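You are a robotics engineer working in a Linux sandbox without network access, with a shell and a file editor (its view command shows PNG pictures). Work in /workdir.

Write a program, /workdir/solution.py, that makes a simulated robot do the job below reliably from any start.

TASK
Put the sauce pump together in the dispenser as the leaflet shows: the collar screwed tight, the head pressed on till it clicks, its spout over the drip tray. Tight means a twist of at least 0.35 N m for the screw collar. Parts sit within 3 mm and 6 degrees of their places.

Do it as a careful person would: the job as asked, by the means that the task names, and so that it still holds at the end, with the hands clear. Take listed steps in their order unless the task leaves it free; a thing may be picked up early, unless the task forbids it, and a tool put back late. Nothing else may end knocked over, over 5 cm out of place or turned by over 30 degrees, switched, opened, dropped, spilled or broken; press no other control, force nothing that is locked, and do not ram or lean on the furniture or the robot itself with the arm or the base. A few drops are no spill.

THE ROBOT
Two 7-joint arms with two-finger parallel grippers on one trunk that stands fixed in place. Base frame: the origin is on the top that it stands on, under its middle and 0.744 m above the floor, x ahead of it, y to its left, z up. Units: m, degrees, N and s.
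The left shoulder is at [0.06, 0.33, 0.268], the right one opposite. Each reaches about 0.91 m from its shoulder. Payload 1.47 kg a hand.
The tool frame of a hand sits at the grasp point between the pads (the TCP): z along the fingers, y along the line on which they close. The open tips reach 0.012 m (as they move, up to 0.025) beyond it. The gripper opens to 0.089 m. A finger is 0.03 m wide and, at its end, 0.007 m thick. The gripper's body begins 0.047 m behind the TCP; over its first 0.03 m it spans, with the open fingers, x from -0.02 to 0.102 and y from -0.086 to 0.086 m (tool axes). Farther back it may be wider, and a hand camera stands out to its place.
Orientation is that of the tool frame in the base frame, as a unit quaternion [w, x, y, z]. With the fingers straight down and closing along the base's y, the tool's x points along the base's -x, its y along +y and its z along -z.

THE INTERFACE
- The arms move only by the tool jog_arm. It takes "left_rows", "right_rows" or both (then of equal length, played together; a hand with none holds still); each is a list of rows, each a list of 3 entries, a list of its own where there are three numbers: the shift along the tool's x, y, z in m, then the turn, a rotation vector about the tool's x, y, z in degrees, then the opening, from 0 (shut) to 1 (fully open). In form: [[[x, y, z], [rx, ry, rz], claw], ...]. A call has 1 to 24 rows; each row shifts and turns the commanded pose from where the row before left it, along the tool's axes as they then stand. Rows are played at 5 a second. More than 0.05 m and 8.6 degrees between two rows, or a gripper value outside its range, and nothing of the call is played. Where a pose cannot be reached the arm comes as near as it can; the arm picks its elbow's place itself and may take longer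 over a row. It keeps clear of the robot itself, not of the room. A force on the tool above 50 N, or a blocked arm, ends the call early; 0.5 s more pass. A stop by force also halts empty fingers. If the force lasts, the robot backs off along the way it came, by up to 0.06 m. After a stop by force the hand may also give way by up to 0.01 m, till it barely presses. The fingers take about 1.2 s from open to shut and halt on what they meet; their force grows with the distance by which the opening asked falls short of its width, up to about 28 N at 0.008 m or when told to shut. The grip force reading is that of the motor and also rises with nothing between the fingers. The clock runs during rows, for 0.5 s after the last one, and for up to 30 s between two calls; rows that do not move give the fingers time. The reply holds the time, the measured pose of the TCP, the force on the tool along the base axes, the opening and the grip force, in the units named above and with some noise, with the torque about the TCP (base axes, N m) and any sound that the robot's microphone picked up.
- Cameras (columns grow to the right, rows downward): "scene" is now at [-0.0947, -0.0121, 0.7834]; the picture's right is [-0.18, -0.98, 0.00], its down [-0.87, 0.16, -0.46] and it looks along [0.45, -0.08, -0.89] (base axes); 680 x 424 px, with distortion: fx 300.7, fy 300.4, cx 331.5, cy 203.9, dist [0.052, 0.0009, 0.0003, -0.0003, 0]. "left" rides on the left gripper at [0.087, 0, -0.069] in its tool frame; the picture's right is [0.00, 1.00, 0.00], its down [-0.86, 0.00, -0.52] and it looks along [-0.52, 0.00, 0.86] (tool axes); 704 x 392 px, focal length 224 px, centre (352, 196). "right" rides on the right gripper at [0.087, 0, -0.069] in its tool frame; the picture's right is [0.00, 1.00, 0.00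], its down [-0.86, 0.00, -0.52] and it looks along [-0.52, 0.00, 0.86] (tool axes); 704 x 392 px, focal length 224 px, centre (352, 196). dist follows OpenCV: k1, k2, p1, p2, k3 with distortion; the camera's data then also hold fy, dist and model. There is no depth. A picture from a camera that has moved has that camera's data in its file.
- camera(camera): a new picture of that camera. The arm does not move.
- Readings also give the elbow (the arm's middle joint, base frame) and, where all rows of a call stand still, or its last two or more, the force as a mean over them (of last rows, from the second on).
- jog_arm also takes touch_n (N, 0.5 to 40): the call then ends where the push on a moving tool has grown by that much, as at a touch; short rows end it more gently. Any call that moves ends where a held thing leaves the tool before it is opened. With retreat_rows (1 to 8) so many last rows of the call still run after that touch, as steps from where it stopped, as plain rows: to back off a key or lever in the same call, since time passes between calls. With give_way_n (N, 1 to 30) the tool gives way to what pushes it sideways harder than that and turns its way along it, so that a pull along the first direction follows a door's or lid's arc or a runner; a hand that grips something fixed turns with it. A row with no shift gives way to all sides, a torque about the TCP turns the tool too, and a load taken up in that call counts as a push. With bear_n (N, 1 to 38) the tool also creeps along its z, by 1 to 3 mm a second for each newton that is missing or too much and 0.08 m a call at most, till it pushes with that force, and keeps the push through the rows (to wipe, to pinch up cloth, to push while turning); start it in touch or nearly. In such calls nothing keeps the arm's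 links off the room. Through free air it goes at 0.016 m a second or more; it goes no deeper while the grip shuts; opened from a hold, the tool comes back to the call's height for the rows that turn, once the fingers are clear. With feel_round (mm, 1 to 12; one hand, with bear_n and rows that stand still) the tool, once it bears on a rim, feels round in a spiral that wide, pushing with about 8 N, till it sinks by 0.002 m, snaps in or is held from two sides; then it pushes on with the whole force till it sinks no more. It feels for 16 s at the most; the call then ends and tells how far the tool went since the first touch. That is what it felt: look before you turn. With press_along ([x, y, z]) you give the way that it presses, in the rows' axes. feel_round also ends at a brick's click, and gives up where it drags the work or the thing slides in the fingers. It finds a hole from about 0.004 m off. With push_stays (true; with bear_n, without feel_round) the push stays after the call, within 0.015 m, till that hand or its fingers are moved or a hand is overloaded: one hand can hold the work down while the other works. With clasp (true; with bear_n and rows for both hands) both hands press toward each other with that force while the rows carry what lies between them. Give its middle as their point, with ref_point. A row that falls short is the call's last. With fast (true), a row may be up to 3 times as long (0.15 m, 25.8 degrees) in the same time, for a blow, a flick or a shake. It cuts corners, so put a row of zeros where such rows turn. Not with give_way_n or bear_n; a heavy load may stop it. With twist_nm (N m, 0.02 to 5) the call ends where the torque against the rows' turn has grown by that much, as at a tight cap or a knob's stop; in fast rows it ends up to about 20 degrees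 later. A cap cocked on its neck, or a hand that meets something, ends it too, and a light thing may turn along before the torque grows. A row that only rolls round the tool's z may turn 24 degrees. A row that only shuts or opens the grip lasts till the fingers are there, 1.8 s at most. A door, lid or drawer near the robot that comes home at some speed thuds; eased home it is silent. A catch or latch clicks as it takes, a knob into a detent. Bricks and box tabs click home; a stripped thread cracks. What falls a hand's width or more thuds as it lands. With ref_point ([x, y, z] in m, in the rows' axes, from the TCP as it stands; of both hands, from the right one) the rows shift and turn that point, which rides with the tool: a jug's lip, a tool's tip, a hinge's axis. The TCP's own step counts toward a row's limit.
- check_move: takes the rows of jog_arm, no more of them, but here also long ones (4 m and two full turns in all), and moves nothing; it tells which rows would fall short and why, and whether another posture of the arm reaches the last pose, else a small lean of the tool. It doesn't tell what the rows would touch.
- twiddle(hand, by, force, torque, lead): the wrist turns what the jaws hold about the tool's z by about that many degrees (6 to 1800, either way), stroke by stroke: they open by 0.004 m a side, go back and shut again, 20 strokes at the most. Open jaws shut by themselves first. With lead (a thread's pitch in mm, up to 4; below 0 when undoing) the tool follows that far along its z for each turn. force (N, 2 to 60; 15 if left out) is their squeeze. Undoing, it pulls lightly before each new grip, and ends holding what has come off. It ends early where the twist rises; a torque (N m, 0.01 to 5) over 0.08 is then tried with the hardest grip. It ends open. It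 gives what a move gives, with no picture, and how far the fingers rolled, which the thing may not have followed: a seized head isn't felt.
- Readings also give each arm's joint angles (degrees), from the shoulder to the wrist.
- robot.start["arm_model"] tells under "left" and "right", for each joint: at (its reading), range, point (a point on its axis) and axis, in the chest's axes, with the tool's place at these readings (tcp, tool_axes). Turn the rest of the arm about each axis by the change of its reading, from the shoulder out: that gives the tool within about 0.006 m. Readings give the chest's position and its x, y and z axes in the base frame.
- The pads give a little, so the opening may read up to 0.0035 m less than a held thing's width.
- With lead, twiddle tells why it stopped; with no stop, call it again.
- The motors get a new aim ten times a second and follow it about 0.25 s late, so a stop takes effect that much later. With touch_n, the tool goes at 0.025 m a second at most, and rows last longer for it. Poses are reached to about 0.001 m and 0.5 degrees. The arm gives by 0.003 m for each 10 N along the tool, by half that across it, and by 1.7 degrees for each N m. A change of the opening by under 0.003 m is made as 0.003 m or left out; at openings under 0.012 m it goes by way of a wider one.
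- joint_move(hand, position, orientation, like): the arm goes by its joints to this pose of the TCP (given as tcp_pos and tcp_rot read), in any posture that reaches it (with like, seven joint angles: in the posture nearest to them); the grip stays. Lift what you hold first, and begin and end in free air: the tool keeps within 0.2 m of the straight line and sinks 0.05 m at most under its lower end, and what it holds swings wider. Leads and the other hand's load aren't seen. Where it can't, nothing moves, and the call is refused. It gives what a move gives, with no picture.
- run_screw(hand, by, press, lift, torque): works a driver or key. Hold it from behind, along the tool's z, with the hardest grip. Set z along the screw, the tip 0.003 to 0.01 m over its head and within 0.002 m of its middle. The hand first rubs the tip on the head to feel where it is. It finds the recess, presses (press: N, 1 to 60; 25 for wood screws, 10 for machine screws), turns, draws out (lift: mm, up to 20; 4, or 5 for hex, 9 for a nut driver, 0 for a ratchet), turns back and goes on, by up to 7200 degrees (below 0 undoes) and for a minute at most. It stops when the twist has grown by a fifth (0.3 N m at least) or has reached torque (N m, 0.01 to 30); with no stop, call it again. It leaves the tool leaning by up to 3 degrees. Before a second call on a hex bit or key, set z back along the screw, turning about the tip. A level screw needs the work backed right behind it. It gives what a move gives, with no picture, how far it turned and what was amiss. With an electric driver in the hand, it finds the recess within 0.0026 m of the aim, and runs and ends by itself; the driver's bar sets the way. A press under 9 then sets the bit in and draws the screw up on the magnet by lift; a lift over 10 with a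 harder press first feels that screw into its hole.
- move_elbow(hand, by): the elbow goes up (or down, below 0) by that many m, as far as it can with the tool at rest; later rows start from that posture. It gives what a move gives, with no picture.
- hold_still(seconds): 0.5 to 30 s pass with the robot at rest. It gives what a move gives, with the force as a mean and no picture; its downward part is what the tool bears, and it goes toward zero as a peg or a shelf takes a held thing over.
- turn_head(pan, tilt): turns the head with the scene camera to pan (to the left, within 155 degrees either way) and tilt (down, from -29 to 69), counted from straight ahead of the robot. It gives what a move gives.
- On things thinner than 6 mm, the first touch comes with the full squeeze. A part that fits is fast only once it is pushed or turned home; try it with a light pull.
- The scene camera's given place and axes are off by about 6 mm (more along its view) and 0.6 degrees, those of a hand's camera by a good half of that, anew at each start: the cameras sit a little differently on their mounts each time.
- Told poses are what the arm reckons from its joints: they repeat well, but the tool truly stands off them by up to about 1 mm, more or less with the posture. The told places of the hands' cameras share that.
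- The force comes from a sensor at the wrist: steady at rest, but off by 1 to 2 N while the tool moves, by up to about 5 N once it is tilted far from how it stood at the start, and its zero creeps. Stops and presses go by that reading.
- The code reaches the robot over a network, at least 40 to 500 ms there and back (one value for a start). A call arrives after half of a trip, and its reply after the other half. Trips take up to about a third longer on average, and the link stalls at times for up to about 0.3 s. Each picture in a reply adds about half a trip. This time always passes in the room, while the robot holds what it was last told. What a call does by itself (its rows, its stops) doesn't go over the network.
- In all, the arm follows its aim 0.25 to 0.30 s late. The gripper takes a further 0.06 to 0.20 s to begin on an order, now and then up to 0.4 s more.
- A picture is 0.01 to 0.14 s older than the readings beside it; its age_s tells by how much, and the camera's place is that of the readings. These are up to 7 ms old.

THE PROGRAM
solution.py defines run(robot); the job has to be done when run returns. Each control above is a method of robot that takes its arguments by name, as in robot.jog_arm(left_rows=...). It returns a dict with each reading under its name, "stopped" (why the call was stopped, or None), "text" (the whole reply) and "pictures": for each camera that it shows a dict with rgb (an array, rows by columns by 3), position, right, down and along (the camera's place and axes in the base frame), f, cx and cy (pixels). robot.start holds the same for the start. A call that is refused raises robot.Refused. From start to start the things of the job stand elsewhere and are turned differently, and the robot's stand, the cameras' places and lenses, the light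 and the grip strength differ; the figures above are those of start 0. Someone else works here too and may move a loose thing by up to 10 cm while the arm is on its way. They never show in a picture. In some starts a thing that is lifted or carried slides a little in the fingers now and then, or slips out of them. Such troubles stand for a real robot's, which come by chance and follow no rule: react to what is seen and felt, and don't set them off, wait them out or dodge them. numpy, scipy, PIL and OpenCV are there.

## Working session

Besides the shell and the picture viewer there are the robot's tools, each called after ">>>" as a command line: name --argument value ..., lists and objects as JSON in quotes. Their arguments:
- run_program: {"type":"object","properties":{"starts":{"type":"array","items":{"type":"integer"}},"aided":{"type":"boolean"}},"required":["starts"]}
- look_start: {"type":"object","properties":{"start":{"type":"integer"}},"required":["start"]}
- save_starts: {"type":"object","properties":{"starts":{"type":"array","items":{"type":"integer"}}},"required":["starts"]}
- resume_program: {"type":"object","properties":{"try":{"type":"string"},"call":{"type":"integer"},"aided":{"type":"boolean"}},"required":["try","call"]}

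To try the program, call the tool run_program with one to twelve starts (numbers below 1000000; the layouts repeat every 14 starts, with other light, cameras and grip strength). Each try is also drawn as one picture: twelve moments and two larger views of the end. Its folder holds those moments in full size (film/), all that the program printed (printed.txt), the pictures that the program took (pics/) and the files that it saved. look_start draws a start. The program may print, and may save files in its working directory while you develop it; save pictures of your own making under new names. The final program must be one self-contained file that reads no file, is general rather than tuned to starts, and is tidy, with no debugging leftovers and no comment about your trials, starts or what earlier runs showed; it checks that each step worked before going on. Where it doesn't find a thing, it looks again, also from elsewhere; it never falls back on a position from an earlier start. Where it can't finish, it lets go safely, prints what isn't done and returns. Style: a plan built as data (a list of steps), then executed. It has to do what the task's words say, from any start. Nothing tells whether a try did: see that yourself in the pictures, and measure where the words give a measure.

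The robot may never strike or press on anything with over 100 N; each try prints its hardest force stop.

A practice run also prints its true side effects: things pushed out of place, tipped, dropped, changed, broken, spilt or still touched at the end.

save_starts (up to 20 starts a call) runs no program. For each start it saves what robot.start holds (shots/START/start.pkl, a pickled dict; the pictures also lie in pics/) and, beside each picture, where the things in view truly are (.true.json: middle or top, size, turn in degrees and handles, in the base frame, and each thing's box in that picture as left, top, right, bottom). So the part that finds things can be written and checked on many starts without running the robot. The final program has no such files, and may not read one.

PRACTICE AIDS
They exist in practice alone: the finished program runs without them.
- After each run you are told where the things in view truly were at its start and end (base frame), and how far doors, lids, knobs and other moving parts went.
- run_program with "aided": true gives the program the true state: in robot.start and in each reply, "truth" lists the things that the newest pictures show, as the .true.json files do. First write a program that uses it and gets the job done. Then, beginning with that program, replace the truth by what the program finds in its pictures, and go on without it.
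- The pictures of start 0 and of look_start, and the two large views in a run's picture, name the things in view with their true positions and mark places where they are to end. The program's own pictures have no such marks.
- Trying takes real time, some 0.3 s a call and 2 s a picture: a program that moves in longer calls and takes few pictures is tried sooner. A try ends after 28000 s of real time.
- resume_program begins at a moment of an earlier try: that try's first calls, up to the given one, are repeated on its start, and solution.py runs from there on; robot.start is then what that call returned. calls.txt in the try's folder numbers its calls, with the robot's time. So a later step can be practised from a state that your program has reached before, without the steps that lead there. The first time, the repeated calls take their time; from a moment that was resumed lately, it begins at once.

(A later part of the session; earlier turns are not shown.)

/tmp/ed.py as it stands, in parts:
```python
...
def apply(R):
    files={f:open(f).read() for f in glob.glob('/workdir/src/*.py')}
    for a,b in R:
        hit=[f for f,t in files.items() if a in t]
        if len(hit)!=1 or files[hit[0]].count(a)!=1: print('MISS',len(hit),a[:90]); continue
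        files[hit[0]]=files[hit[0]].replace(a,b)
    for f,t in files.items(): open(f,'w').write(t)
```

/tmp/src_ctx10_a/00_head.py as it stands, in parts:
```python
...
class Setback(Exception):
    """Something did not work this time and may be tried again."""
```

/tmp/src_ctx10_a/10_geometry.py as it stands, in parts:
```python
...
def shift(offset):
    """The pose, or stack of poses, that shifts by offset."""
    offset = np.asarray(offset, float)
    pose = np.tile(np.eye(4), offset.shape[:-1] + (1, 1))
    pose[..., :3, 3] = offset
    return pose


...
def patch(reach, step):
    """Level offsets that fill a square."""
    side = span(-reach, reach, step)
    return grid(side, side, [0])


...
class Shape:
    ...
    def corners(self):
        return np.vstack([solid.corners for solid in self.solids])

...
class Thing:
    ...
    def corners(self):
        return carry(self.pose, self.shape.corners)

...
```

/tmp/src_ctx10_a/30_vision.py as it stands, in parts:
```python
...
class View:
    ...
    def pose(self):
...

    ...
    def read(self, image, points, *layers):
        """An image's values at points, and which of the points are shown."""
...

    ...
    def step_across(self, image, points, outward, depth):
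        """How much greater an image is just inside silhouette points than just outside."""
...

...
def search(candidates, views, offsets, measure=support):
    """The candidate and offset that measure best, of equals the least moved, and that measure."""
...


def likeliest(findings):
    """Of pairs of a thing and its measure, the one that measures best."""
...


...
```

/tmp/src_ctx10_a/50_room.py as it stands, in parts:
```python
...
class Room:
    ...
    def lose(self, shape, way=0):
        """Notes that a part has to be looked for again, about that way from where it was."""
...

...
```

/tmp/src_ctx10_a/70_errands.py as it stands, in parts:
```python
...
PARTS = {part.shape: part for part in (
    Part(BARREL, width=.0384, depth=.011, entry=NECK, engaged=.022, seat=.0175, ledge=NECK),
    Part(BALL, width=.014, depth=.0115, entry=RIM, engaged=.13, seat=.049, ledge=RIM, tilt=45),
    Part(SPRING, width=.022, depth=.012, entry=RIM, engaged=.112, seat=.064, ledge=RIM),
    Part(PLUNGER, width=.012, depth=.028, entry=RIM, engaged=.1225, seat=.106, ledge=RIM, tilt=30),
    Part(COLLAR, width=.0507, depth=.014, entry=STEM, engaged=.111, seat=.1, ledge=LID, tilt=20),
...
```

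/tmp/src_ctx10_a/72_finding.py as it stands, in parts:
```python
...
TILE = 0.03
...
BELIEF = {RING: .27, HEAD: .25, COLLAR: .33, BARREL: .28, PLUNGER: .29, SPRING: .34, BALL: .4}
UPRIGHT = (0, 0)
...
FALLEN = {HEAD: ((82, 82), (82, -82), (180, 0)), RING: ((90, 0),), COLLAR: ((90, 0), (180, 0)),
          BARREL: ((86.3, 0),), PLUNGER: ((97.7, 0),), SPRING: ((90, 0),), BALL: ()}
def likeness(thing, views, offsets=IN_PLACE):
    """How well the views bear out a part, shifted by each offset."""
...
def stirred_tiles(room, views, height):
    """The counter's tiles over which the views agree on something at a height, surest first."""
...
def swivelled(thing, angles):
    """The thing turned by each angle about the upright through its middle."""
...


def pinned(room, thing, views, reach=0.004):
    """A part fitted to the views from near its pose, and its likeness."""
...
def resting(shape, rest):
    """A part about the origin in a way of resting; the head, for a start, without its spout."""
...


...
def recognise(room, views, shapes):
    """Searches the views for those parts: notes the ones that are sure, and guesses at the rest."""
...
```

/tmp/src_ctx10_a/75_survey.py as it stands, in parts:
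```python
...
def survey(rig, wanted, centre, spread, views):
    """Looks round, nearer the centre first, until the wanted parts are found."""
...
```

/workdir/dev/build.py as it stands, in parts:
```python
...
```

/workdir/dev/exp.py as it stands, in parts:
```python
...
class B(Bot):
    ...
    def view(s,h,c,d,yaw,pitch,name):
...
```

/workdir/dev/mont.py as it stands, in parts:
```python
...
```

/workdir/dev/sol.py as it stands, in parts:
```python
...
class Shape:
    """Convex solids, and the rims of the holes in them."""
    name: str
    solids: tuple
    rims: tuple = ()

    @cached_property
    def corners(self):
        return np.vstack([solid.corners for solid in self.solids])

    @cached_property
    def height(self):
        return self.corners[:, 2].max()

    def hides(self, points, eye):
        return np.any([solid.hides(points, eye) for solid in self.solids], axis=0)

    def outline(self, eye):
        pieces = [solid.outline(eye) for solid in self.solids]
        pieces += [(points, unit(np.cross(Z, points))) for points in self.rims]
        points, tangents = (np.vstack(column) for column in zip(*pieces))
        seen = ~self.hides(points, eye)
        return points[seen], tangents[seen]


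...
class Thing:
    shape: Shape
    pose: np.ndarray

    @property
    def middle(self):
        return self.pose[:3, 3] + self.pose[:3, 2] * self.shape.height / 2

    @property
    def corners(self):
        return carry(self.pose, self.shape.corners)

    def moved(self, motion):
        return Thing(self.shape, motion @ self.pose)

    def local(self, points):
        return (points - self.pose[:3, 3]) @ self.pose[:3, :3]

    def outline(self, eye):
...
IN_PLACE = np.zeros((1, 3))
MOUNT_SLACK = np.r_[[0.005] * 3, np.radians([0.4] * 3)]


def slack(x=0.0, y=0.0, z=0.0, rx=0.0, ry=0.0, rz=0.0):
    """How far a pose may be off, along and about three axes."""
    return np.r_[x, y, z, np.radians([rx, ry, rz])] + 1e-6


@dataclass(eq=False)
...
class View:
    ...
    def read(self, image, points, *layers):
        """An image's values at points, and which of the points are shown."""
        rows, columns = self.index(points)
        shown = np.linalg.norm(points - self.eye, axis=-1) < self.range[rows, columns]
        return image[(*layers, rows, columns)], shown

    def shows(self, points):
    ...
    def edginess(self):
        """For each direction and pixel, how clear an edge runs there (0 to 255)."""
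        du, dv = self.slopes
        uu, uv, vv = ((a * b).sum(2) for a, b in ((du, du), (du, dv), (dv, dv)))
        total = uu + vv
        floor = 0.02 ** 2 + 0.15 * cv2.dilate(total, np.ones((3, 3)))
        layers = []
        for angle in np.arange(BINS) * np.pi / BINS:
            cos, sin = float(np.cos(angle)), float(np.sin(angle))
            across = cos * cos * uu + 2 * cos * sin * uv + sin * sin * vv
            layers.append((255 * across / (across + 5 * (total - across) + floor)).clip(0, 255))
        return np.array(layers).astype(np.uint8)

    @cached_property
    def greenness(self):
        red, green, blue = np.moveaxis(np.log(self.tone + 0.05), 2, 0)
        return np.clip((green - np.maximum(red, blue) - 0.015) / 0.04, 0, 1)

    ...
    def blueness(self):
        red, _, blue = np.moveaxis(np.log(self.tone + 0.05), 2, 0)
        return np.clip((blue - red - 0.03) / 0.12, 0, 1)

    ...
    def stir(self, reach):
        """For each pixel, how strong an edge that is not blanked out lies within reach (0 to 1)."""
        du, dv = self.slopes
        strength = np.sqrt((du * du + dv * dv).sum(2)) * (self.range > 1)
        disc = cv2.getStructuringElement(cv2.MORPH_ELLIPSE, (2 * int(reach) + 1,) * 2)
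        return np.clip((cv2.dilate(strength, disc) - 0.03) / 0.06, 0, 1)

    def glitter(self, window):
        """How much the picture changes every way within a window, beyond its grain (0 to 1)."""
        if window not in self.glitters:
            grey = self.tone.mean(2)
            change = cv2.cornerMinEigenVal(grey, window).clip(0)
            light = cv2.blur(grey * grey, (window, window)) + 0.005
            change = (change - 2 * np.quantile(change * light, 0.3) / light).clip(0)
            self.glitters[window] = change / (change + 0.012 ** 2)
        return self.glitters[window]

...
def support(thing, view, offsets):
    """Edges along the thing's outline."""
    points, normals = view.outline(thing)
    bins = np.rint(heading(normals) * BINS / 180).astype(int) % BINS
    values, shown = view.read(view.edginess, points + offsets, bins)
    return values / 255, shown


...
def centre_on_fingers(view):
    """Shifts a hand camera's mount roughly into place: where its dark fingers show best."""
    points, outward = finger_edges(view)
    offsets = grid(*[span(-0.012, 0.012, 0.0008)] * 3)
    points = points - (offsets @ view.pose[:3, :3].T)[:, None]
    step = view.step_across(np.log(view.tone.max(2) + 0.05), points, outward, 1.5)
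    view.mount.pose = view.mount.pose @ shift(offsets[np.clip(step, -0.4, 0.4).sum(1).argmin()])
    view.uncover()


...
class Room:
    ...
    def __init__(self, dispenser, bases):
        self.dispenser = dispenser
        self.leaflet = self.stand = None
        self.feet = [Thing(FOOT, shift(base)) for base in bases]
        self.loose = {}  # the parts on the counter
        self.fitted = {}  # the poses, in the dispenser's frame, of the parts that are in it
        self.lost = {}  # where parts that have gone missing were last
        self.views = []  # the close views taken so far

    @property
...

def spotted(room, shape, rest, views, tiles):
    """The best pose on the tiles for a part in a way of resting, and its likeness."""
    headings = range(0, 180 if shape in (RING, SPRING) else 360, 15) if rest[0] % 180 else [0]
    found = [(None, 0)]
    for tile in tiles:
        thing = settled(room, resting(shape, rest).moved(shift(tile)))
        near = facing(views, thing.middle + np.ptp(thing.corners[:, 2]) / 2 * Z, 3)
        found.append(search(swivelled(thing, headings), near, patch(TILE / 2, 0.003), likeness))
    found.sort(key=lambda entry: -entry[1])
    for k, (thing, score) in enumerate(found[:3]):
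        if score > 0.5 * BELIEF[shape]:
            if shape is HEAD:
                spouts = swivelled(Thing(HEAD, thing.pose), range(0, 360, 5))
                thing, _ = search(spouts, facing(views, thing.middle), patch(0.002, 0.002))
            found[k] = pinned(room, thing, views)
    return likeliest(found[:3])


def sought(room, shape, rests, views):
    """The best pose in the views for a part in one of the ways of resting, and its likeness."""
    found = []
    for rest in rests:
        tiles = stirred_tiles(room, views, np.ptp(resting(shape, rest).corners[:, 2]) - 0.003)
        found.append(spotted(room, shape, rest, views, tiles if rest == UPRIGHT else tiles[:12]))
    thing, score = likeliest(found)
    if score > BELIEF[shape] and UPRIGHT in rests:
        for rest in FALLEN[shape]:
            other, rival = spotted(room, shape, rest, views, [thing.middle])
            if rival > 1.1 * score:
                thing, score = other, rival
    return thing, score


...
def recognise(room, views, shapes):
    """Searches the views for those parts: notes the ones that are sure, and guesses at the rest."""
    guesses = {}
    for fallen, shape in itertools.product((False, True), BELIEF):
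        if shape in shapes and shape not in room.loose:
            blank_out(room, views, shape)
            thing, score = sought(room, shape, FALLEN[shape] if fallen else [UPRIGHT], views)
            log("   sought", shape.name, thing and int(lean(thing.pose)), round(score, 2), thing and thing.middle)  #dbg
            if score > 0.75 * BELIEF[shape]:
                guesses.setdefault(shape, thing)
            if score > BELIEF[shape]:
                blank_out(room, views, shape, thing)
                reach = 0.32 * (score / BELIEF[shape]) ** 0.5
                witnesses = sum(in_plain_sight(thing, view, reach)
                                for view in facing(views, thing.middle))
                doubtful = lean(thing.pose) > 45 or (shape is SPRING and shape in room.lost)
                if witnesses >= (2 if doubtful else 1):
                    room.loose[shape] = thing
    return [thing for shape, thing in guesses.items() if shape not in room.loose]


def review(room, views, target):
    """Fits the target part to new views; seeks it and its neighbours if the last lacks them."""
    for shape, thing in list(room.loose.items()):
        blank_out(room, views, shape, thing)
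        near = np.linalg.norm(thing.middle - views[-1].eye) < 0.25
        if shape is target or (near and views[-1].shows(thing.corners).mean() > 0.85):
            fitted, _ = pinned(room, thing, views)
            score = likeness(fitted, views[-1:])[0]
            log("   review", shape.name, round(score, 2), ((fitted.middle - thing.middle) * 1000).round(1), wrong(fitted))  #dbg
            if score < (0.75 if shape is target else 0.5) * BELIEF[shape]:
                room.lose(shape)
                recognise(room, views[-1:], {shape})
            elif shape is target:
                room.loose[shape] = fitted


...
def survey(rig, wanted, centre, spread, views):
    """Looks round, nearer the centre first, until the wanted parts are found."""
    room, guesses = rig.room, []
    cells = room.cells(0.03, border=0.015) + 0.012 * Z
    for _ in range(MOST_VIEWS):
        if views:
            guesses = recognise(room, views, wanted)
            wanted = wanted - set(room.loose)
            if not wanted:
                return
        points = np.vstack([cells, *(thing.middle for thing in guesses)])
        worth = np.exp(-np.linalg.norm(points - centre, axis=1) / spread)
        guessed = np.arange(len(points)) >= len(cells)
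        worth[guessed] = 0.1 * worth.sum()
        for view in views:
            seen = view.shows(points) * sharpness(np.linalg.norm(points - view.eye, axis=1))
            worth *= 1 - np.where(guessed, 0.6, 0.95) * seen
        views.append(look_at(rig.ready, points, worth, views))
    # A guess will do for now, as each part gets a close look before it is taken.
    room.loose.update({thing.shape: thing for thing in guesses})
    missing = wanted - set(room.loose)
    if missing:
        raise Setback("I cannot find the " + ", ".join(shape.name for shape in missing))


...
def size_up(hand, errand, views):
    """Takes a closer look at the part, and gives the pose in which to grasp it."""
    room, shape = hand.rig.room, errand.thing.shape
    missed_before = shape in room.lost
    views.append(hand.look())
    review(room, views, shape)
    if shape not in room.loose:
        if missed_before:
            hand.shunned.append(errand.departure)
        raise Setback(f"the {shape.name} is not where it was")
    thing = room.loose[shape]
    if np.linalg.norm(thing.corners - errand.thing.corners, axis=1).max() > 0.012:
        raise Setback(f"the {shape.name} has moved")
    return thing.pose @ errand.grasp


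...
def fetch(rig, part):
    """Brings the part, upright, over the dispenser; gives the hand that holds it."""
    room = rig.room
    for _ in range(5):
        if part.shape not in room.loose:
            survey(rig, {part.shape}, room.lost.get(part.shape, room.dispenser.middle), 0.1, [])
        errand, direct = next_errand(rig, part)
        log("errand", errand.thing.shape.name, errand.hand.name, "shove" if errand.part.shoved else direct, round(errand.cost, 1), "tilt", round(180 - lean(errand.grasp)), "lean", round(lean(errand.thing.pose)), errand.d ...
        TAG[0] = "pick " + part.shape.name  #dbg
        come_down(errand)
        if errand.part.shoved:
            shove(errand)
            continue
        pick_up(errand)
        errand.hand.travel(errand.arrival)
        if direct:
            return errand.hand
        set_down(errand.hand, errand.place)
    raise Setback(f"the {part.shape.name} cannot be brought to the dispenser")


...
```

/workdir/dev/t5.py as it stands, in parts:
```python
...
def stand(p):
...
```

```bash
cd /workdir; ls -la runs/051_start306 runs/051_start306/pics | head -60; cat runs/051_start306/printed.txt; cut -c1-200 runs/051_start306/calls.txt | tail -30
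```

```text
runs/051_start306:
total 1752
drwxr-xr-x   4 agent agent    4096 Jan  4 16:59 .
drwxr-xr-x 157 agent agent    4096 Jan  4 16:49 ..
-rw-r--r--   1 agent agent    1019 Jan  1  1970 calls.txt
drwxr-xr-x   2 agent agent    4096 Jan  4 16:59 film
-rw-r--r--   1 agent agent 1660241 Jan  1  1970 film.png
drwxr-xr-x   2 agent agent    4096 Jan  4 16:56 pics
-rw-r--r--   1 agent agent       0 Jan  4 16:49 printed.txt
-rw-r--r--   1 agent agent  110457 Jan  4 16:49 solution.py

runs/051_start306/pics:
total 6012
drwxr-xr-x 2 agent agent   4096 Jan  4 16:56 .
drwxr-xr-x 4 agent agent   4096 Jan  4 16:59 ..
-rw-r--r-- 1 agent agent    197 Jan  1  1970 000_left.json
-rw-r--r-- 1 agent agent 425287 Jan  1  1970 000_left.png
-rw-r--r-- 1 agent agent    198 Jan  1  1970 000_right.json
-rw-r--r-- 1 agent agent 381788 Jan  1  1970 000_right.png
-rw-r--r-- 1 agent agent    275 Jan  1  1970 000_scene.json
-rw-r--r-- 1 agent agent 461713 Jan  1  1970 000_scene.png
-rw-r--r-- 1 agent agent    277 Jan  1  1970 001_scene.json
-rw-r--r-- 1 agent agent 461821 Jan  1  1970 001_scene.png
-rw-r--r-- 1 agent agent    202 Jan  1  1970 005_left.json
-rw-r--r-- 1 agent agent 434767 Jan  1  1970 005_left.png
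-rw-r--r-- 1 agent agent    200 Jan  1  1970 008_left.json
-rw-r--r-- 1 agent agent 415814 Jan  1  1970 008_left.png
-rw-r--r-- 1 agent agent    195 Jan  1  1970 012_left.json
-rw-r--r-- 1 agent agent 421093 Jan  1  1970 012_left.png
-rw-r--r-- 1 agent agent    202 Jan  1  1970 021_right.json
-rw-r--r-- 1 agent agent 418136 Jan  1  1970 021_right.png
-rw-r--r-- 1 agent agent    199 Jan  1  1970 024_right.json
-rw-r--r-- 1 agent agent 378048 Jan  1  1970 024_right.png
-rw-r--r-- 1 agent agent    199 Jan  1  1970 029_right.json
-rw-r--r-- 1 agent agent 381649 Jan  1  1970 029_right.png
-rw-r--r-- 1 agent agent    198 Jan  1  1970 037_right.json
-rw-r--r-- 1 agent agent 365651 Jan  1  1970 037_right.png
-rw-r--r-- 1 agent agent    203 Jan  1  1970 047_right.json
-rw-r--r-- 1 agent agent 393774 Jan  1  1970 047_right.png
-rw-r--r-- 1 agent agent    202 Jan  1  1970 052_right.json
-rw-r--r-- 1 agent agent 377858 Jan  1  1970 052_right.png
-rw-r--r-- 1 agent agent    198 Jan  1  1970 057_left.json
-rw-r--r-- 1 agent agent 393838 Jan  1  1970 057_left.png
-rw-r--r-- 1 agent agent    195 Jan  1  1970 062_right.json
-rw-r--r-- 1 agent agent 339720 Jan  1  1970 062_right.png
23 36.4 s jog_arm
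24 36.6 s camera
25 68.0 s joint_move
26 69.5 s joint_move
27 71.1 s joint_move
28 73.8 s joint_move
29 74.7 s jog_arm
30 74.8 s camera
31 95.9 s joint_move
32 97.2 s joint_move
33 98.7 s joint_move
34 100.3 s joint_move
35 101.9 s joint_move
36 103.6 s joint_move
37 104.5 s jog_arm
38 104.6 s camera
39 119.6 s joint_move
40 120.9 s joint_move
41 121.8 s jog_arm
42 122.0 s camera
43 130.6 s joint_move
44 132.6 s joint_move
45 134.2 s jog_arm
46 134.4 s camera
47 141.8 s joint_move
48 143.8 s joint_move
49 144.7 s jog_arm
50 144.8 s camera
51 151.4 s joint_move
52 153.1 s joint_move
```

```bash
cd /workdir; for s in 300 301 302 303 304 305 306 307 308 309 310 311; do d=runs/051_start$s; echo $s $(stat -c %y $d/pics/$(ls $d/pics | head -1) | cut -c12-19) $(stat -c %y $d/pics/$(ls $d/pics | tail -1) | cut -c12-19) $(stat -c %y $d/film.png | cut -c12-19) $(ls $d/pics/*.png | wc -l); done; free -m
```

```text
300 00:00:00 00:00:00 00:00:00 47
301 00:00:00 00:00:00 00:00:00 46
302 00:00:00 00:00:00 00:00:00 53
303 00:00:00 00:00:00 00:00:00 45
304 00:00:00 00:00:00 00:00:00 51
305 00:00:00 00:00:00 00:00:00 42
306 00:00:00 00:00:00 00:00:00 15
307 00:00:00 00:00:00 00:00:00 47
308 00:00:00 00:00:00 00:00:00 60
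309 00:00:00 00:00:00 00:00:00 45
310 00:00:00 00:00:00 00:00:00 48
311 00:00:00 00:00:00 00:00:00 53
               total        used        free      shared  buff/cache   available
Mem:            3984         357        3605          13         243        3626
Swap:              0           0           0
```

```bash
cd /workdir; cat dev/tools.py; ls runs/043_start270 | tr '\n' ' '
```

```text
import sys,pickle,glob,json,time,os
sys.path.insert(0,'/workdir/dev')
import build; open('/workdir/dev/sol.py','w').write(build.text(True))
from sol import *
from mont import mont
import sol; sol.log=lambda *a:None
np.set_printoptions(precision=4,suppress=True,linewidth=170)
def toolpose(L,h):
    w,x,y,z=L[h+'_tcp_rot']; return frame(Rotation.from_quat([x,y,z,w]).as_matrix(),L[h+'_tcp_pos'])
NOMINAL=frame(Rotation.from_matrix(np.array([[0,1,0],[-0.8563,0,-0.5165],[-0.5165,0,0.8563]]).T).as_matrix(),[0.087,0,-0.069])
def oldview(f,h,mount):
    D=pickle.load(open(f,'rb')); L=D['last']
    return View(D['pic'],toolpose(L,h),mount,np.zeros((0,4)),L[h+'_gripper_width'])
def crop(view,things,centre=None,half=50,s=5,gamma=0.75,pts=None,dots=True):
    if centre is None: centre=view.project(things[0].middle)
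    if np.isscalar(half): half=(half,half)
    o=np.array(centre)-half; M=np.array([[s,0,-o[0]*s],[0,s,-o[1]*s]],float)
    im=cv2.warpAffine(view.rgb[:,:,::-1].copy(),M,(int(2*half[0]*s),int(2*half[1]*s)),flags=cv2.INTER_CUBIC); im=(255*(im/255.)**gamma).astype(np.uint8)
    P=[] if pts is None else [pts]
    for t in things:
        p,n=view.outline(t); P.append(p[view.shows(p)])
    if dots and P:
        for u in (view.project(np.vstack(P))-o)*s:
            if abs(u).max()<1e4: cv2.circle(im,(int(u[0]*8),int(u[1]*8)),8 if s>1.5 else 5,(255,0,255),-1,cv2.LINE_AA,3)
    return im
def label(im,t):
    cv2.putText(im,str(t),(3,14),0,0.45,(0,0,0),3); cv2.putText(im,str(t),(3,14),0,0.45,(0,255,255),1); return im
def fmt(T): return (T[:3,3]*1000).round(1).tolist(),Rotation.from_matrix(T[:3,:3]).as_rotvec(degrees=True).round(2).tolist()
NAMES={'pump barrel':BARREL,'valve ball':BALL,'pump spring':SPRING,'pump plunger':PLUNGER,'portion ring':RING,'screw collar':COLLAR,'pump head':HEAD,'drying stand':STAND,'sauce pump leaflet':LEAFLET}
def true_thing(t):
    sh=NAMES[t['name']]; c=np.array(t['centre'],float); yaw=t['yaw']
    if sh is HEAD: yaw-=90; c-=0.0345*turn(Z,yaw)[:3,0]
    if sh is BALL or t['tilt']<20: return Thing(sh,shift(c-Z*sh.height/2)@turn(Z,yaw))
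    return Thing(sh,shift(c)@turn(Z,yaw+90)@turn(Y,90)@shift(-Z*sh.height/2))
def truths(s):
    T={}
    top=None
    for k in [s]+[k for k in SHOTS if k%14==s%14]:
      for c in ('scene','left','right'):
        for t in json.load(open(f'/workdir/shots/{k}/pics/000_{c}.true.json'))['things']:
            if t['name'] in NAMES: T.setdefault(NAMES[t['name']].name,true_thing(t))
    return T
M0=Mount(NOMINAL@twist(np.r_[-.0061,-.0008,-.0018,np.radians([.02,.24,.13])]))
M32=Mount(NOMINAL@twist(np.r_[.0008,.0039,-.0026,np.radians([.14,.21,.08])]))
def startview(s):
    D=pickle.load(open(f'/workdir/shots/{s}/start.pkl','rb')); arms={h:Arm(D['arm_model'][h],np.array(D['chest position'])) for h in('left','right')}
    balls=np.vstack([MAST_BALLS]+[a.balls(np.array(D[h+'_joint angles']),FULL_OPENING)[0] for h,a in arms.items()])
    p=D['pictures']['scene']; return View(p,told_pose(p),Mount(np.eye(4)),balls+[0,0,0,.008]),arms,D
SHOTS=sorted(int(s) for s in os.listdir('/workdir/shots'))
class FakeRobot:
    class Refused(Exception): pass
    def __init__(s,D): s.start=D; s.state=dict(D); s.n=0
    def joint_move(s,hand,position,orientation,like):
        s.state=dict(s.state); s.state.update({hand+'_joint angles':like,hand+'_tcp_pos':position,hand+'_tcp_rot':orientation,'stopped':None}); s.n+=1; return s.state
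def fakerig(s):
    v,arms,D=startview(s); rig=Rig(FakeRobot(D)); T=truths(s); lay=pickle.load(open('/workdir/dev/layouts_raw.pkl','rb'))
    P=np.mean([lay[k] for k in lay if k%14==s%14],0); P=shift([P[0,3],P[1,3],T['leaflet'].pose[2,3]+.003])@turn(Z,heading(P[:3,0]))
    rig.room=room=Room(Thing(DISPENSER,P),[h.base for h in rig.hands]); room.leaflet=T['leaflet']; room.stand=T.get('drying stand') or find_stand(room,[v])[0]
    room.loose={t.shape:t for t in T.values() if t.shape in PARTS}
    for t in room.loose.values():
        if lean(t.pose)<45: t.pose[2,3]=room.floor(t.pose[:3,3])
    return rig
BYNAME={s.name:s for s in PARTS}
def loadroom(S):
    room=Room(Thing(DISPENSER,S['dispenser'].copy()),S['bases'])
    if S['leaflet'] is not None: room.leaflet=Thing(LEAFLET,S['leaflet'].copy())
    if S['stand'] is not None: room.stand=Thing(STAND,S['stand'].copy())
    room.loose={BYNAME[k]:Thing(BYNAME[k],v.copy()) for k,v in S['loose'].items()}; room.fitted={BYNAME[k]:v.copy() for k,v in S['fitted'].items()}
    return room
def loadview(f,mounts=None):
    D=pickle.load(open(f,'rb')); pic=D['pic']; pic['rgb']=cv2.imdecode(pic['png'],1)
    m=mounts[D['hand']] if mounts else Mount(D['state']['mounts'][D['hand']].copy())
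    if int(f.split('runs/')[1][:3])<=16: D['balls'][:,3]+=np.where((D['balls'][:,3]>.005)&(D['balls'][:,3]<.016),.0053,0)
    v=View(pic,D['carrier'],m,D['balls'],D['width']); v.D=D; v.truth={NAMES[t['name']]:true_thing(t) for t in D['truth'] or [] if t['name'] in NAMES}; return v
def loadrun(d):
    F=sorted(glob.glob(d+'/v???.pkl')); S=pickle.load(open(d+'/end.pkl','rb')) if os.path.exists(d+'/end.pkl') else pickle.load(open(F[-1],'rb'))['state']
    mounts={k:Mount(v) for k,v in S['mounts'].items()}; V=[loadview(f,mounts) for f in F]; T={}
    for v in V:
        for k,t in v.truth.items(): T.setdefault(k,t)
    return loadroom(S),V,T
SURVEYS=sorted(glob.glob('/workdir/runs/01[456]_start*'),key=lambda d:int(d.split('start')[-1])%14)
def rigof(d,f='end.pkl'):
    D=pickle.load(open(d+'/start.pkl','rb')); rig=Rig(FakeRobot(D)); S=pickle.load(open(d+'/'+f,'rb')); S=S.get('state',S); rig.room=loadroom(S)
    rig.ready=rig.hands
    for h in rig.hands: h.mount.pose=S['mounts'][h.name]
    return rig
def chain(rig,part,t,keep=None):
    out=[]; rig.room.loose[part.shape]=t
    for k in range(7):
        t0=time.time()
        try: e,d=next_errand(rig,part)
        except Setback: return out+['NONE %.0fs'%(time.time()-t0)]
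        out.append('%s %s c%.1f tilt%.0f lean%.0f %.0fs'%('pump' if d else 'SHOVE' if e.part.shoved else e.thing.shape.name,e.hand.name[0],e.cost,180-lean(e.thing.pose@e.grasp if e.part.shoved else e.grasp),lean(e.place),time.time()-t0))
        if keep is not None: keep.append(e)
        if d: return out
        rig.room.loose[e.thing.shape]=Thing(e.thing.shape,e.place)
    return out+['LONG']
sol.fmt=fmt; sol.wrong=lambda *a:None; sol.TAG=['']
Shape.__repr__=lambda s:s.name
calls.txt end.pkl film film.png log.txt pics printed.txt s00.pkl s01.pkl s02.pkl s03.pkl s04.pkl s05.pkl s06.pkl s07.pkl s08.pkl s09.pkl s10.pkl s11.pkl solution.py start.pkl v000.pkl v001.pkl v002.pkl v003.pkl v004.pkl v005.pkl v006.pkl v007.pkl v008.pkl v009.pkl v010.pkl v011.pkl v012.pkl v013.pkl v014.pkl v015.pkl v016.pkl v017.pkl v018.pkl v019.pkl v020.pkl v021.pkl v022.pkl v023.pkl v024.pkl v025.pkl v026.pkl v027.pkl v028.pkl v029.pkl v030.pkl v031.pkl v032.pkl v033.pkl v034.pkl v035.pkl v036.pkl v037.pkl v038.pkl v039.pkl v040.pkl v041.pkl v042.pkl v043.pkl v044.pkl 
```

```bash
cd /workdir; ls runs/051_start308/pics/*.png | xargs -n1 basename | tr '\n' ' '; cat runs/051_start308/pics/$(ls runs/051_start308/pics | grep json | tail -1); grep -c . runs/051_start308/calls.txt; grep camera runs/051_start308/calls.txt | tr '\n' ';'
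```

```text
000_left.png 000_right.png 000_scene.png 001_scene.png 005_left.png 008_left.png 013_left.png 022_right.png 026_right.png 032_right.png 038_right.png 044_left.png 048_right.png 052_left.png 065_right.png 068_right.png 080_right.png 091_right.png 099_left.png 103_left.png 113_left.png 122_left.png 126_left.png 129_left.png 139_left.png 148_left.png 154_left.png 157_left.png 169_right.png 173_right.png 179_right.png 182_right.png 193_right.png 196_right.png 207_right.png 210_right.png 222_right.png 225_right.png 237_right.png 240_right.png 252_right.png 255_right.png 268_right.png 271_right.png 282_right.png 285_right.png 297_right.png 300_right.png 311_right.png 314_right.png 326_right.png 329_right.png 342_right.png 345_right.png 356_right.png 359_right.png 369_right.png 373_right.png 382_right.png 385_right.png {"position": [0.2804, -0.4659, 0.184], "right": [0.8623, 0.5065, -0.0005], "down": [0.4726, -0.8043, 0.3603], "along": [0.1821, -0.3109, -0.9329], "f": 223.7, "cx": 352.0, "cy": 196.0, "age_s": 0.045}351
1 0.1 s camera;4 9.3 s camera;7 13.1 s camera;11 20.1 s camera;18 30.6 s camera;21 35.2 s camera;26 42.0 s camera;31 77.8 s camera;36 94.5 s camera;39 102.4 s camera;42 111.2 s camera;52 130.5 s camera;55 132.9 s camera;65 145.0 s camera;75 159.0 s camera;82 168.6 s camera;85 170.7 s camera;94 180.3 s camera;102 190.2 s camera;106 196.2 s camera;109 198.7 s camera;118 208.0 s camera;126 219.5 s camera;131 228.1 s camera;134 230.8 s camera;145 249.6 s camera;148 256.6 s camera;153 263.3 s camera;156 266.1 s camera;166 282.4 s camera;169 285.1 s camera;179 299.7 s camera;182 302.5 s camera;193 321.8 s camera;196 324.6 s camera;207 340.1 s camera;210 342.9 s camera;221 358.9 s camera;224 361.8 s camera;236 379.4 s camera;239 382.3 s camera;249 401.6 s camera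;252 404.6 s camera;263 424.8 s camera;266 427.6 s camera;276 441.1 s camera;279 444.0 s camera;290 464.3 s camera;293 467.5 s camera;305 486.5 s camera;308 489.4 s camera;318 506.4 s camera;321 509.2 s camera;331 526.2 s camera;334 529.2 s camera;343 546.2 s camera;346 549.2 s camera;
```

View /workdir/runs/051_start308/film.png

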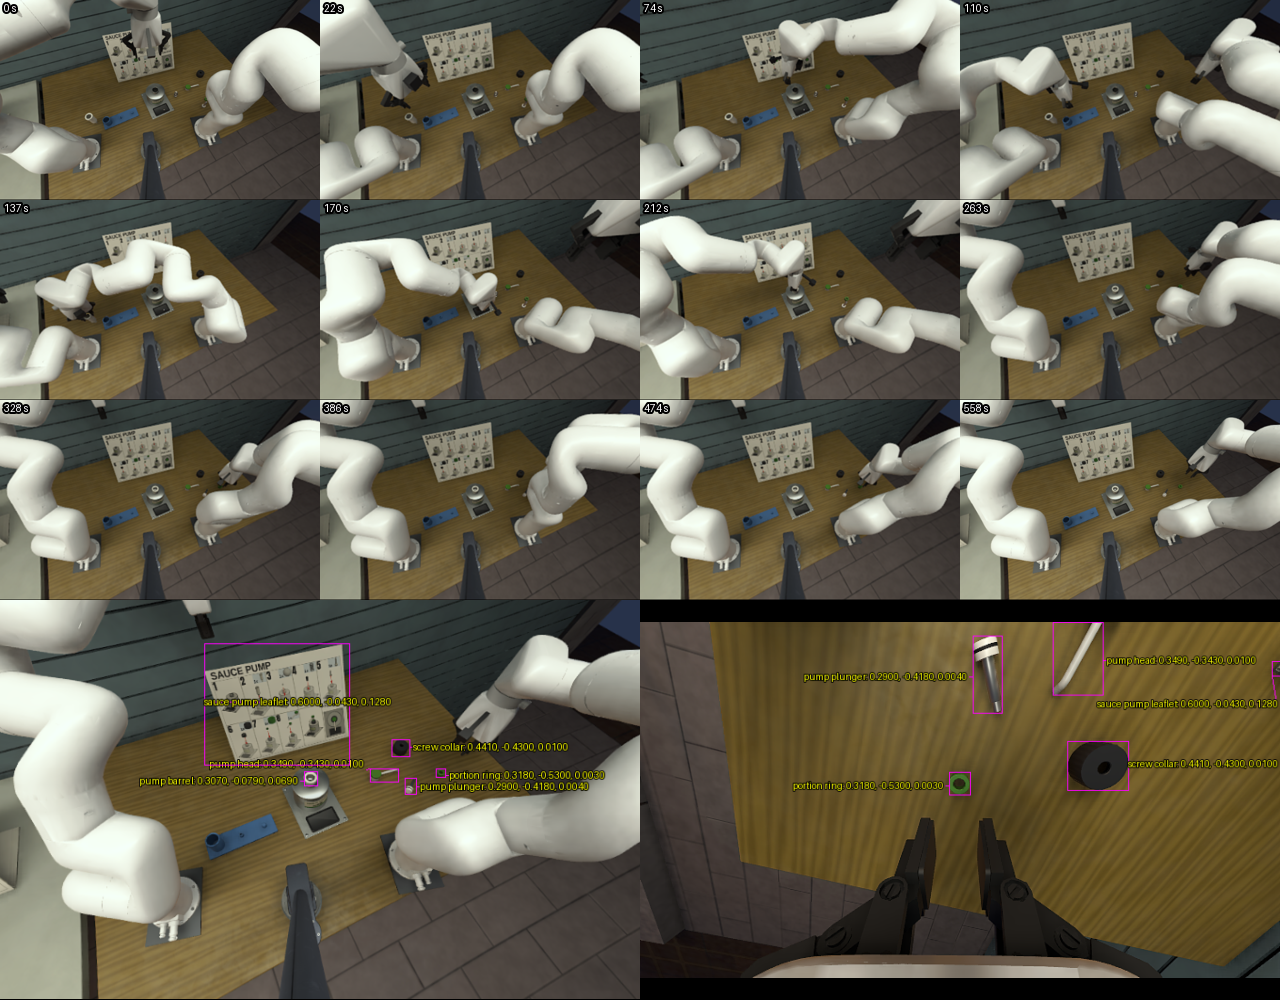

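```bash
cd /workdir; python - <<'E'
import cv2,numpy as np
N='154_left 157_left 169_right 173_right 179_right 182_right 193_right 196_right'.split()
I=[cv2.imread(f'runs/051_start308/pics/{n}.png') for n in N]
for i,n in zip(I,N): cv2.putText(i,n,(5,20),0,.6,(0,255,255),2)
cv2.imwrite('v/a.png',np.vstack([np.hstack(I[k:k+2]) for k in range(0,8,2)]))
E
sed -n 128,160p runs/051_start308/calls.txt | tr '\n' ';'
```

```text
128 224.4 s joint_move;129 226.1 s joint_move;130 227.8 s jog_arm;131 228.1 s camera;132 229.6 s jog_arm;133 230.5 s jog_arm;134 230.8 s camera;135 232.2 s jog_arm;136 234.3 s jog_arm;137 235.9 s jog_arm;138 237.1 s jog_arm;139 239.1 s jog_arm;140 243.1 s joint_move;141 244.6 s joint_move;142 246.4 s joint_move;143 248.2 s joint_move;144 249.2 s jog_arm;145 249.6 s camera;146 255.5 s joint_move;147 256.4 s jog_arm;148 256.6 s camera;149 259.2 s jog_arm;150 260.7 s joint_move;151 262.0 s joint_move;152 263.0 s jog_arm;153 263.3 s camera;154 264.9 s jog_arm;155 265.9 s jog_arm;156 266.1 s camera;157 267.4 s jog_arm;158 269.5 s jog_arm;159 271.1 s jog_arm;160 272.4 s jog_arm;
```

View /workdir/v/a.png

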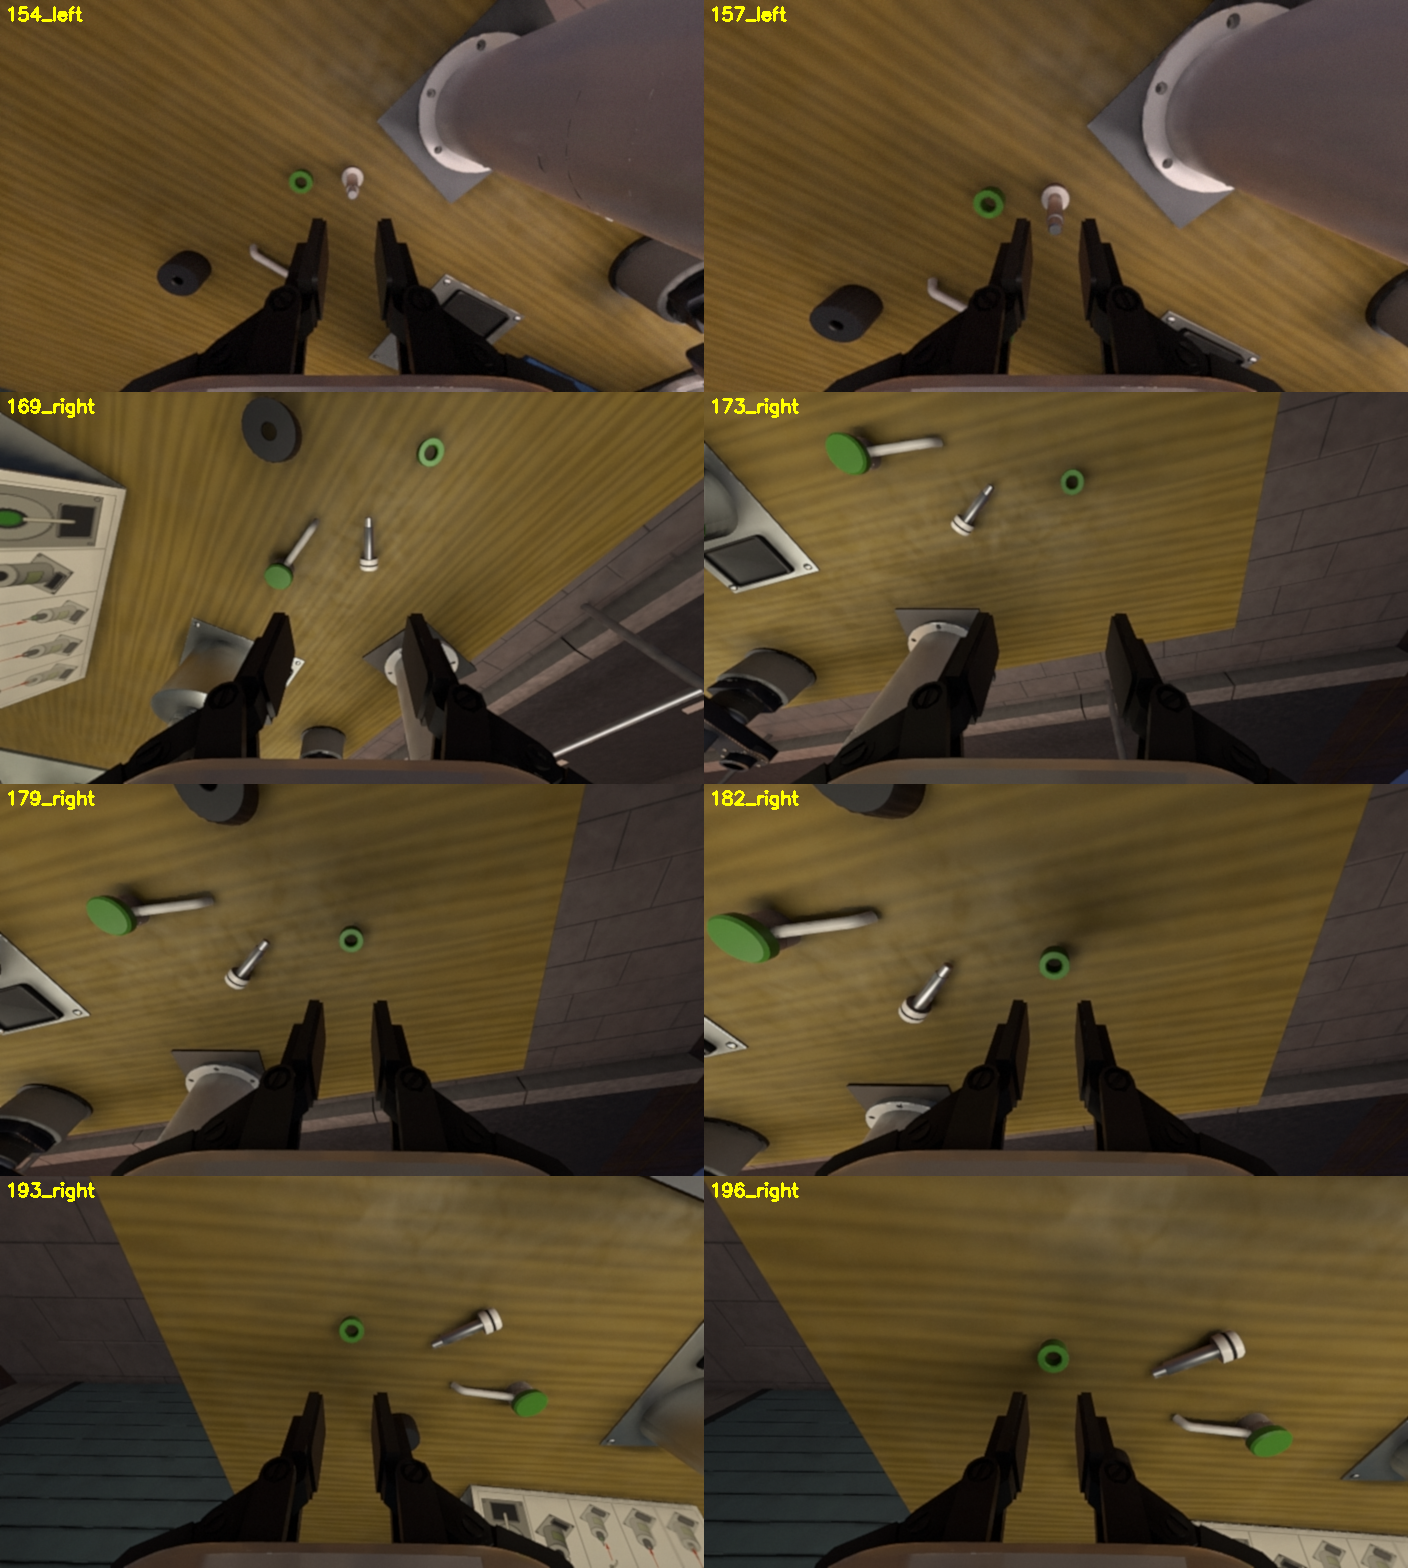

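```bash
cd /workdir; cat /tmp/ed.py; diff -r src /tmp/src_ctx10_a && echo same
```

```text
import glob
def apply(R):
    files={f:open(f).read() for f in glob.glob('/workdir/src/*.py')}
    for a,b in R:
        hit=[f for f,t in files.items() if a in t]
        if len(hit)!=1 or files[hit[0]].count(a)!=1: print('MISS',len(hit),a[:90]); continue
        files[hit[0]]=files[hit[0]].replace(a,b)
    for f,t in files.items(): open(f,'w').write(t)
same
```

```bash
cd /workdir; cat > /tmp/e1.py <<'E'
import sys; sys.path.insert(0,'/tmp')
from ed import apply
apply([
('''MOUNT_SLACK = np.r_[[0.005] * 3, np.radians([0.4] * 3)]
''','''MOUNT_SLACK = np.r_[[0.005] * 3, np.radians([0.4] * 3)]
TONES = np.sqrt(np.arange(256, dtype=np.float32) / 255)


def packed(image):
    """An image cut to values from 0 to 1, and kept in a byte for each."""
    return np.rint(255 * image.clip(0, 1)).astype(np.uint8)
'''),
('''        return image[(*layers, rows, columns)], shown
''','''        values = image[(*layers, rows, columns)]
        return values / np.float32(255) if image.dtype == np.uint8 else values, shown
'''),
('''    @cached_property
    def tone(self):
        return cv2.GaussianBlur(np.sqrt(self.rgb.astype(np.float32) / 255), (0, 0), 0.6)

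    @cached_property
    def slopes(self):
''','''    @property
    def tone(self):
        return cv2.GaussianBlur(cv2.LUT(self.rgb, TONES), (0, 0), 0.6)

    @property
    def slopes(self):
'''),
('''how clear an edge runs there (0 to 255)."""''','''how clear an edge runs there."""'''),
('''            layers.append((255 * across / (across + 5 * (total - across) + floor)).clip(0, 255))
        return np.array(layers).astype(np.uint8)
''','''            layers.append(packed(across / (across + 5 * (total - across) + floor)))
        return np.array(layers)

    @cached_property
    def steepness(self):
        du, dv = self.slopes
        return packed((np.sqrt((du * du + dv * dv).sum(2)) - 0.03) / 0.06)
'''),
('np.clip((green - np.maximum(red, blue) - 0.015) / 0.04, 0, 1)','packed((green - np.maximum(red, blue) - 0.015) / 0.04)'),
('np.clip((blue - red - 0.03) / 0.12, 0, 1)','packed((blue - red - 0.03) / 0.12)'),
('''lies within reach (0 to 1)."""
        du, dv = self.slopes
        strength = np.sqrt((du * du + dv * dv).sum(2)) * (self.range > 1)
''','''lies within reach."""
'''),
('np.clip((cv2.dilate(strength, disc) - 0.03) / 0.06, 0, 1)','cv2.dilate(self.steepness * (self.range > 1), disc)'),
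('beyond its grain (0 to 1).','beyond its grain.'),
('= change / (change + 0.012 ** 2)','= packed(change / (change + 0.012 ** 2))'),
('''    values, shown = view.read(view.edginess, points + offsets, bins)
    return values / 255, shown
''','''    return view.read(view.edginess, points + offsets, bins)
'''),
('''    points = points - (offsets @ view.pose[:3, :3].T)[:, None]
    step = view.step_across(np.log(view.tone.max(2) + 0.05), points, outward, 1.5)
    view.mount.pose = view.mount.pose @ shift(offsets[np.clip(step, -0.4, 0.4).sum(1).argmin()])
''','''    brightness, steps = np.log(view.tone.max(2) + 0.05), []
    for some in np.array_split(offsets @ view.pose[:3, :3].T, 30):
        step = view.step_across(brightness, points - some[:, None], outward, 1.5)
        steps += list(np.clip(step, -0.4, 0.4).sum(1))
    view.mount.pose = view.mount.pose @ shift(offsets[np.argmin(steps)])
'''),
# finding
('''        self.views = []  # the close views taken so far
''','''        self.refuted = []  # parts that seemed to be there till the fingers closed
        self.views = []  # the close views taken before any part is touched
'''),
('''    room = rig.room
    survey(rig, set(PARTS) - set(room.loose), room.dispenser.middle, 0.3, room.views)
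''','''    room = rig.room
    views, room.views = room.views, []
    survey(rig, set(PARTS), room.dispenser.middle, 0.3, views)
'''),
('''def spotted(room, shape, rest, views, tiles):
''','''def discounted(room, shape, thing, score):
    """A finding, worth less for each time that the fingers found no such part there."""
    misses = sum(other.shape is shape and np.linalg.norm(other.middle - thing.middle) < 0.01
                 and other.pose[:3, 2] @ thing.pose[:3, 2] > 0.9 for other in room.refuted)
    return thing, score * 0.8 ** misses


def spotted(room, shape, rest, views, tiles):
'''),
('''        found.append(search(swivelled(thing, headings), near, patch(TILE / 2, 0.003), likeness))
''','''        finding = search(swivelled(thing, headings), near, patch(TILE / 2, 0.003), likeness)
        found.append(discounted(room, shape, *finding))
'''),
('found[k] = pinned(room, thing, views)','found[k] = discounted(room, shape, *pinned(room, thing, views))'),
('''def sought(room, shape, rests, views):
    """The best pose in the views for a part in one of the ways of resting, and its likeness."""
    found = []
    for rest in rests:
        tiles = stirred_tiles(room, views, np.ptp(resting(shape, rest).corners[:, 2]) - 0.003)
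        found.append(spotted(room, shape, rest, views, tiles if rest == UPRIGHT else tiles[:12]))
    thing, score = likeliest(found)
    if score > BELIEF[shape] and UPRIGHT in rests:
        for rest in FALLEN[shape]:
            other, rival = spotted(room, shape, rest, views, [thing.middle])
            if rival > 1.1 * score:
                thing, score = other, rival
    return thing, score
''','''def sought(room, shape, views, thorough):
    """The best pose in the views for a part, and its likeness.

    Unless the search is thorough, the part is tried as fallen only where it seems to stand.
    """
    found = []
    for rest in (UPRIGHT, *FALLEN[shape]):
        tiles = [thing.middle for thing, score in found[:1] if score > BELIEF[shape]]
        if thorough or rest == UPRIGHT:
            stirred = stirred_tiles(room, views, np.ptp(resting(shape, rest).corners[:, 2]) - 0.003)
            tiles += list(stirred if rest == UPRIGHT else stirred[:12])
        found.append(spotted(room, shape, rest, views, tiles))
    standing, fallen = found[0], likeliest(found[1:])
    return fallen if fallen[1] > 1.1 * standing[1] else standing
'''),
('''    for fallen, shape in itertools.product((False, True), BELIEF):
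        if shape in shapes and shape not in room.loose:
''','''    for thorough, shape in itertools.product((False, True), BELIEF):
        if shape in shapes and shape not in room.loose and (thorough or shape not in room.lost):
'''),
('sought(room, shape, FALLEN[shape] if fallen else [UPRIGHT], views)','sought(room, shape, views, thorough)'),
('def review(room, views, target):','def review(room, views, target=None):'),
('views[-1].eye) < 0.25','views[-1].eye) < 0.34'),
('''    room, guesses = rig.room, []
''','''    room, others, guesses = rig.room, set(rig.room.loose), []
'''),
('''            guesses = recognise(room, views, wanted)
''','''            review(room, views[-1:])
            guesses = [thing for thing in recognise(room, views, wanted | others)
                       if thing.shape in wanted]
'''),
('''        hand.shunned.append(errand.departure)
        raise Setback(f"the fingers did not close on''','''        hand.shunned.append(errand.departure)
        room.refuted.append(room.loose[part.shape])
        room.lose(part.shape)
        raise Setback(f"the fingers did not close on'''),
])
E
python /tmp/e1.py; cd dev; sed -i 's/sought(room,PLUNGER,FALLEN\[PLUNGER\],V)/sought(room,PLUNGER,V,True)/' t80.py; python t80.py
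```

```text
python 11.538432 3.54
imports 91.07456 40.38
find_dispenser   peak +  21 MB  kept +   4  anon   68 maxrss  121  3.5s
find_leaflet     peak +  56 MB  kept +   1  anon   75 maxrss  159  3.1s
find_stand       peak +  27 MB  kept +   0  anon   78 maxrss  159  0.4s
lookouts         peak +  30 MB  kept +   0  anon   80 maxrss  159  1.0s
load             peak +  24 MB  kept +  21  anon   80 maxrss  159  0.4s
centre           peak +  10 MB  kept +   0  anon   83 maxrss  159  0.3s
find_leaflet     peak +  64 MB  kept +   7  anon   89 maxrss  199  13.8s
find_stand       peak +  42 MB  kept +  19  anon  123 maxrss  199  2.4s
best_lookouts    peak +  12 MB  kept +   0  anon  123 maxrss  199  1.3s
recognise        peak +  30 MB  kept +  17  anon  128 maxrss  199  31.4s
fallen           peak +   7 MB  kept +   0  anon  128 maxrss  199  5.8s
errand           peak +   9 MB  kept +   0  anon  129 maxrss  199  1.0s
errand           peak +  18 MB  kept +   0  anon  138 maxrss  199  0.9s
errand           peak +  12 MB  kept +   0  anon  138 maxrss  199  0.4s
route            peak +   9 MB  kept +   0  anon  138 maxrss  199  0.0s
visit            peak +  50 MB  kept +   0  anon  138 maxrss  236  0.3s
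lying            peak +   9 MB  kept +   0  anon  140 maxrss  236  14.5s
['plunger r c3.9 tilt60 lean0 14s', 'pump r c1.7 tilt0 lean0 1s']
seen head        peak +   7 MB  kept +   0  anon  140 maxrss  236  1.9s
```

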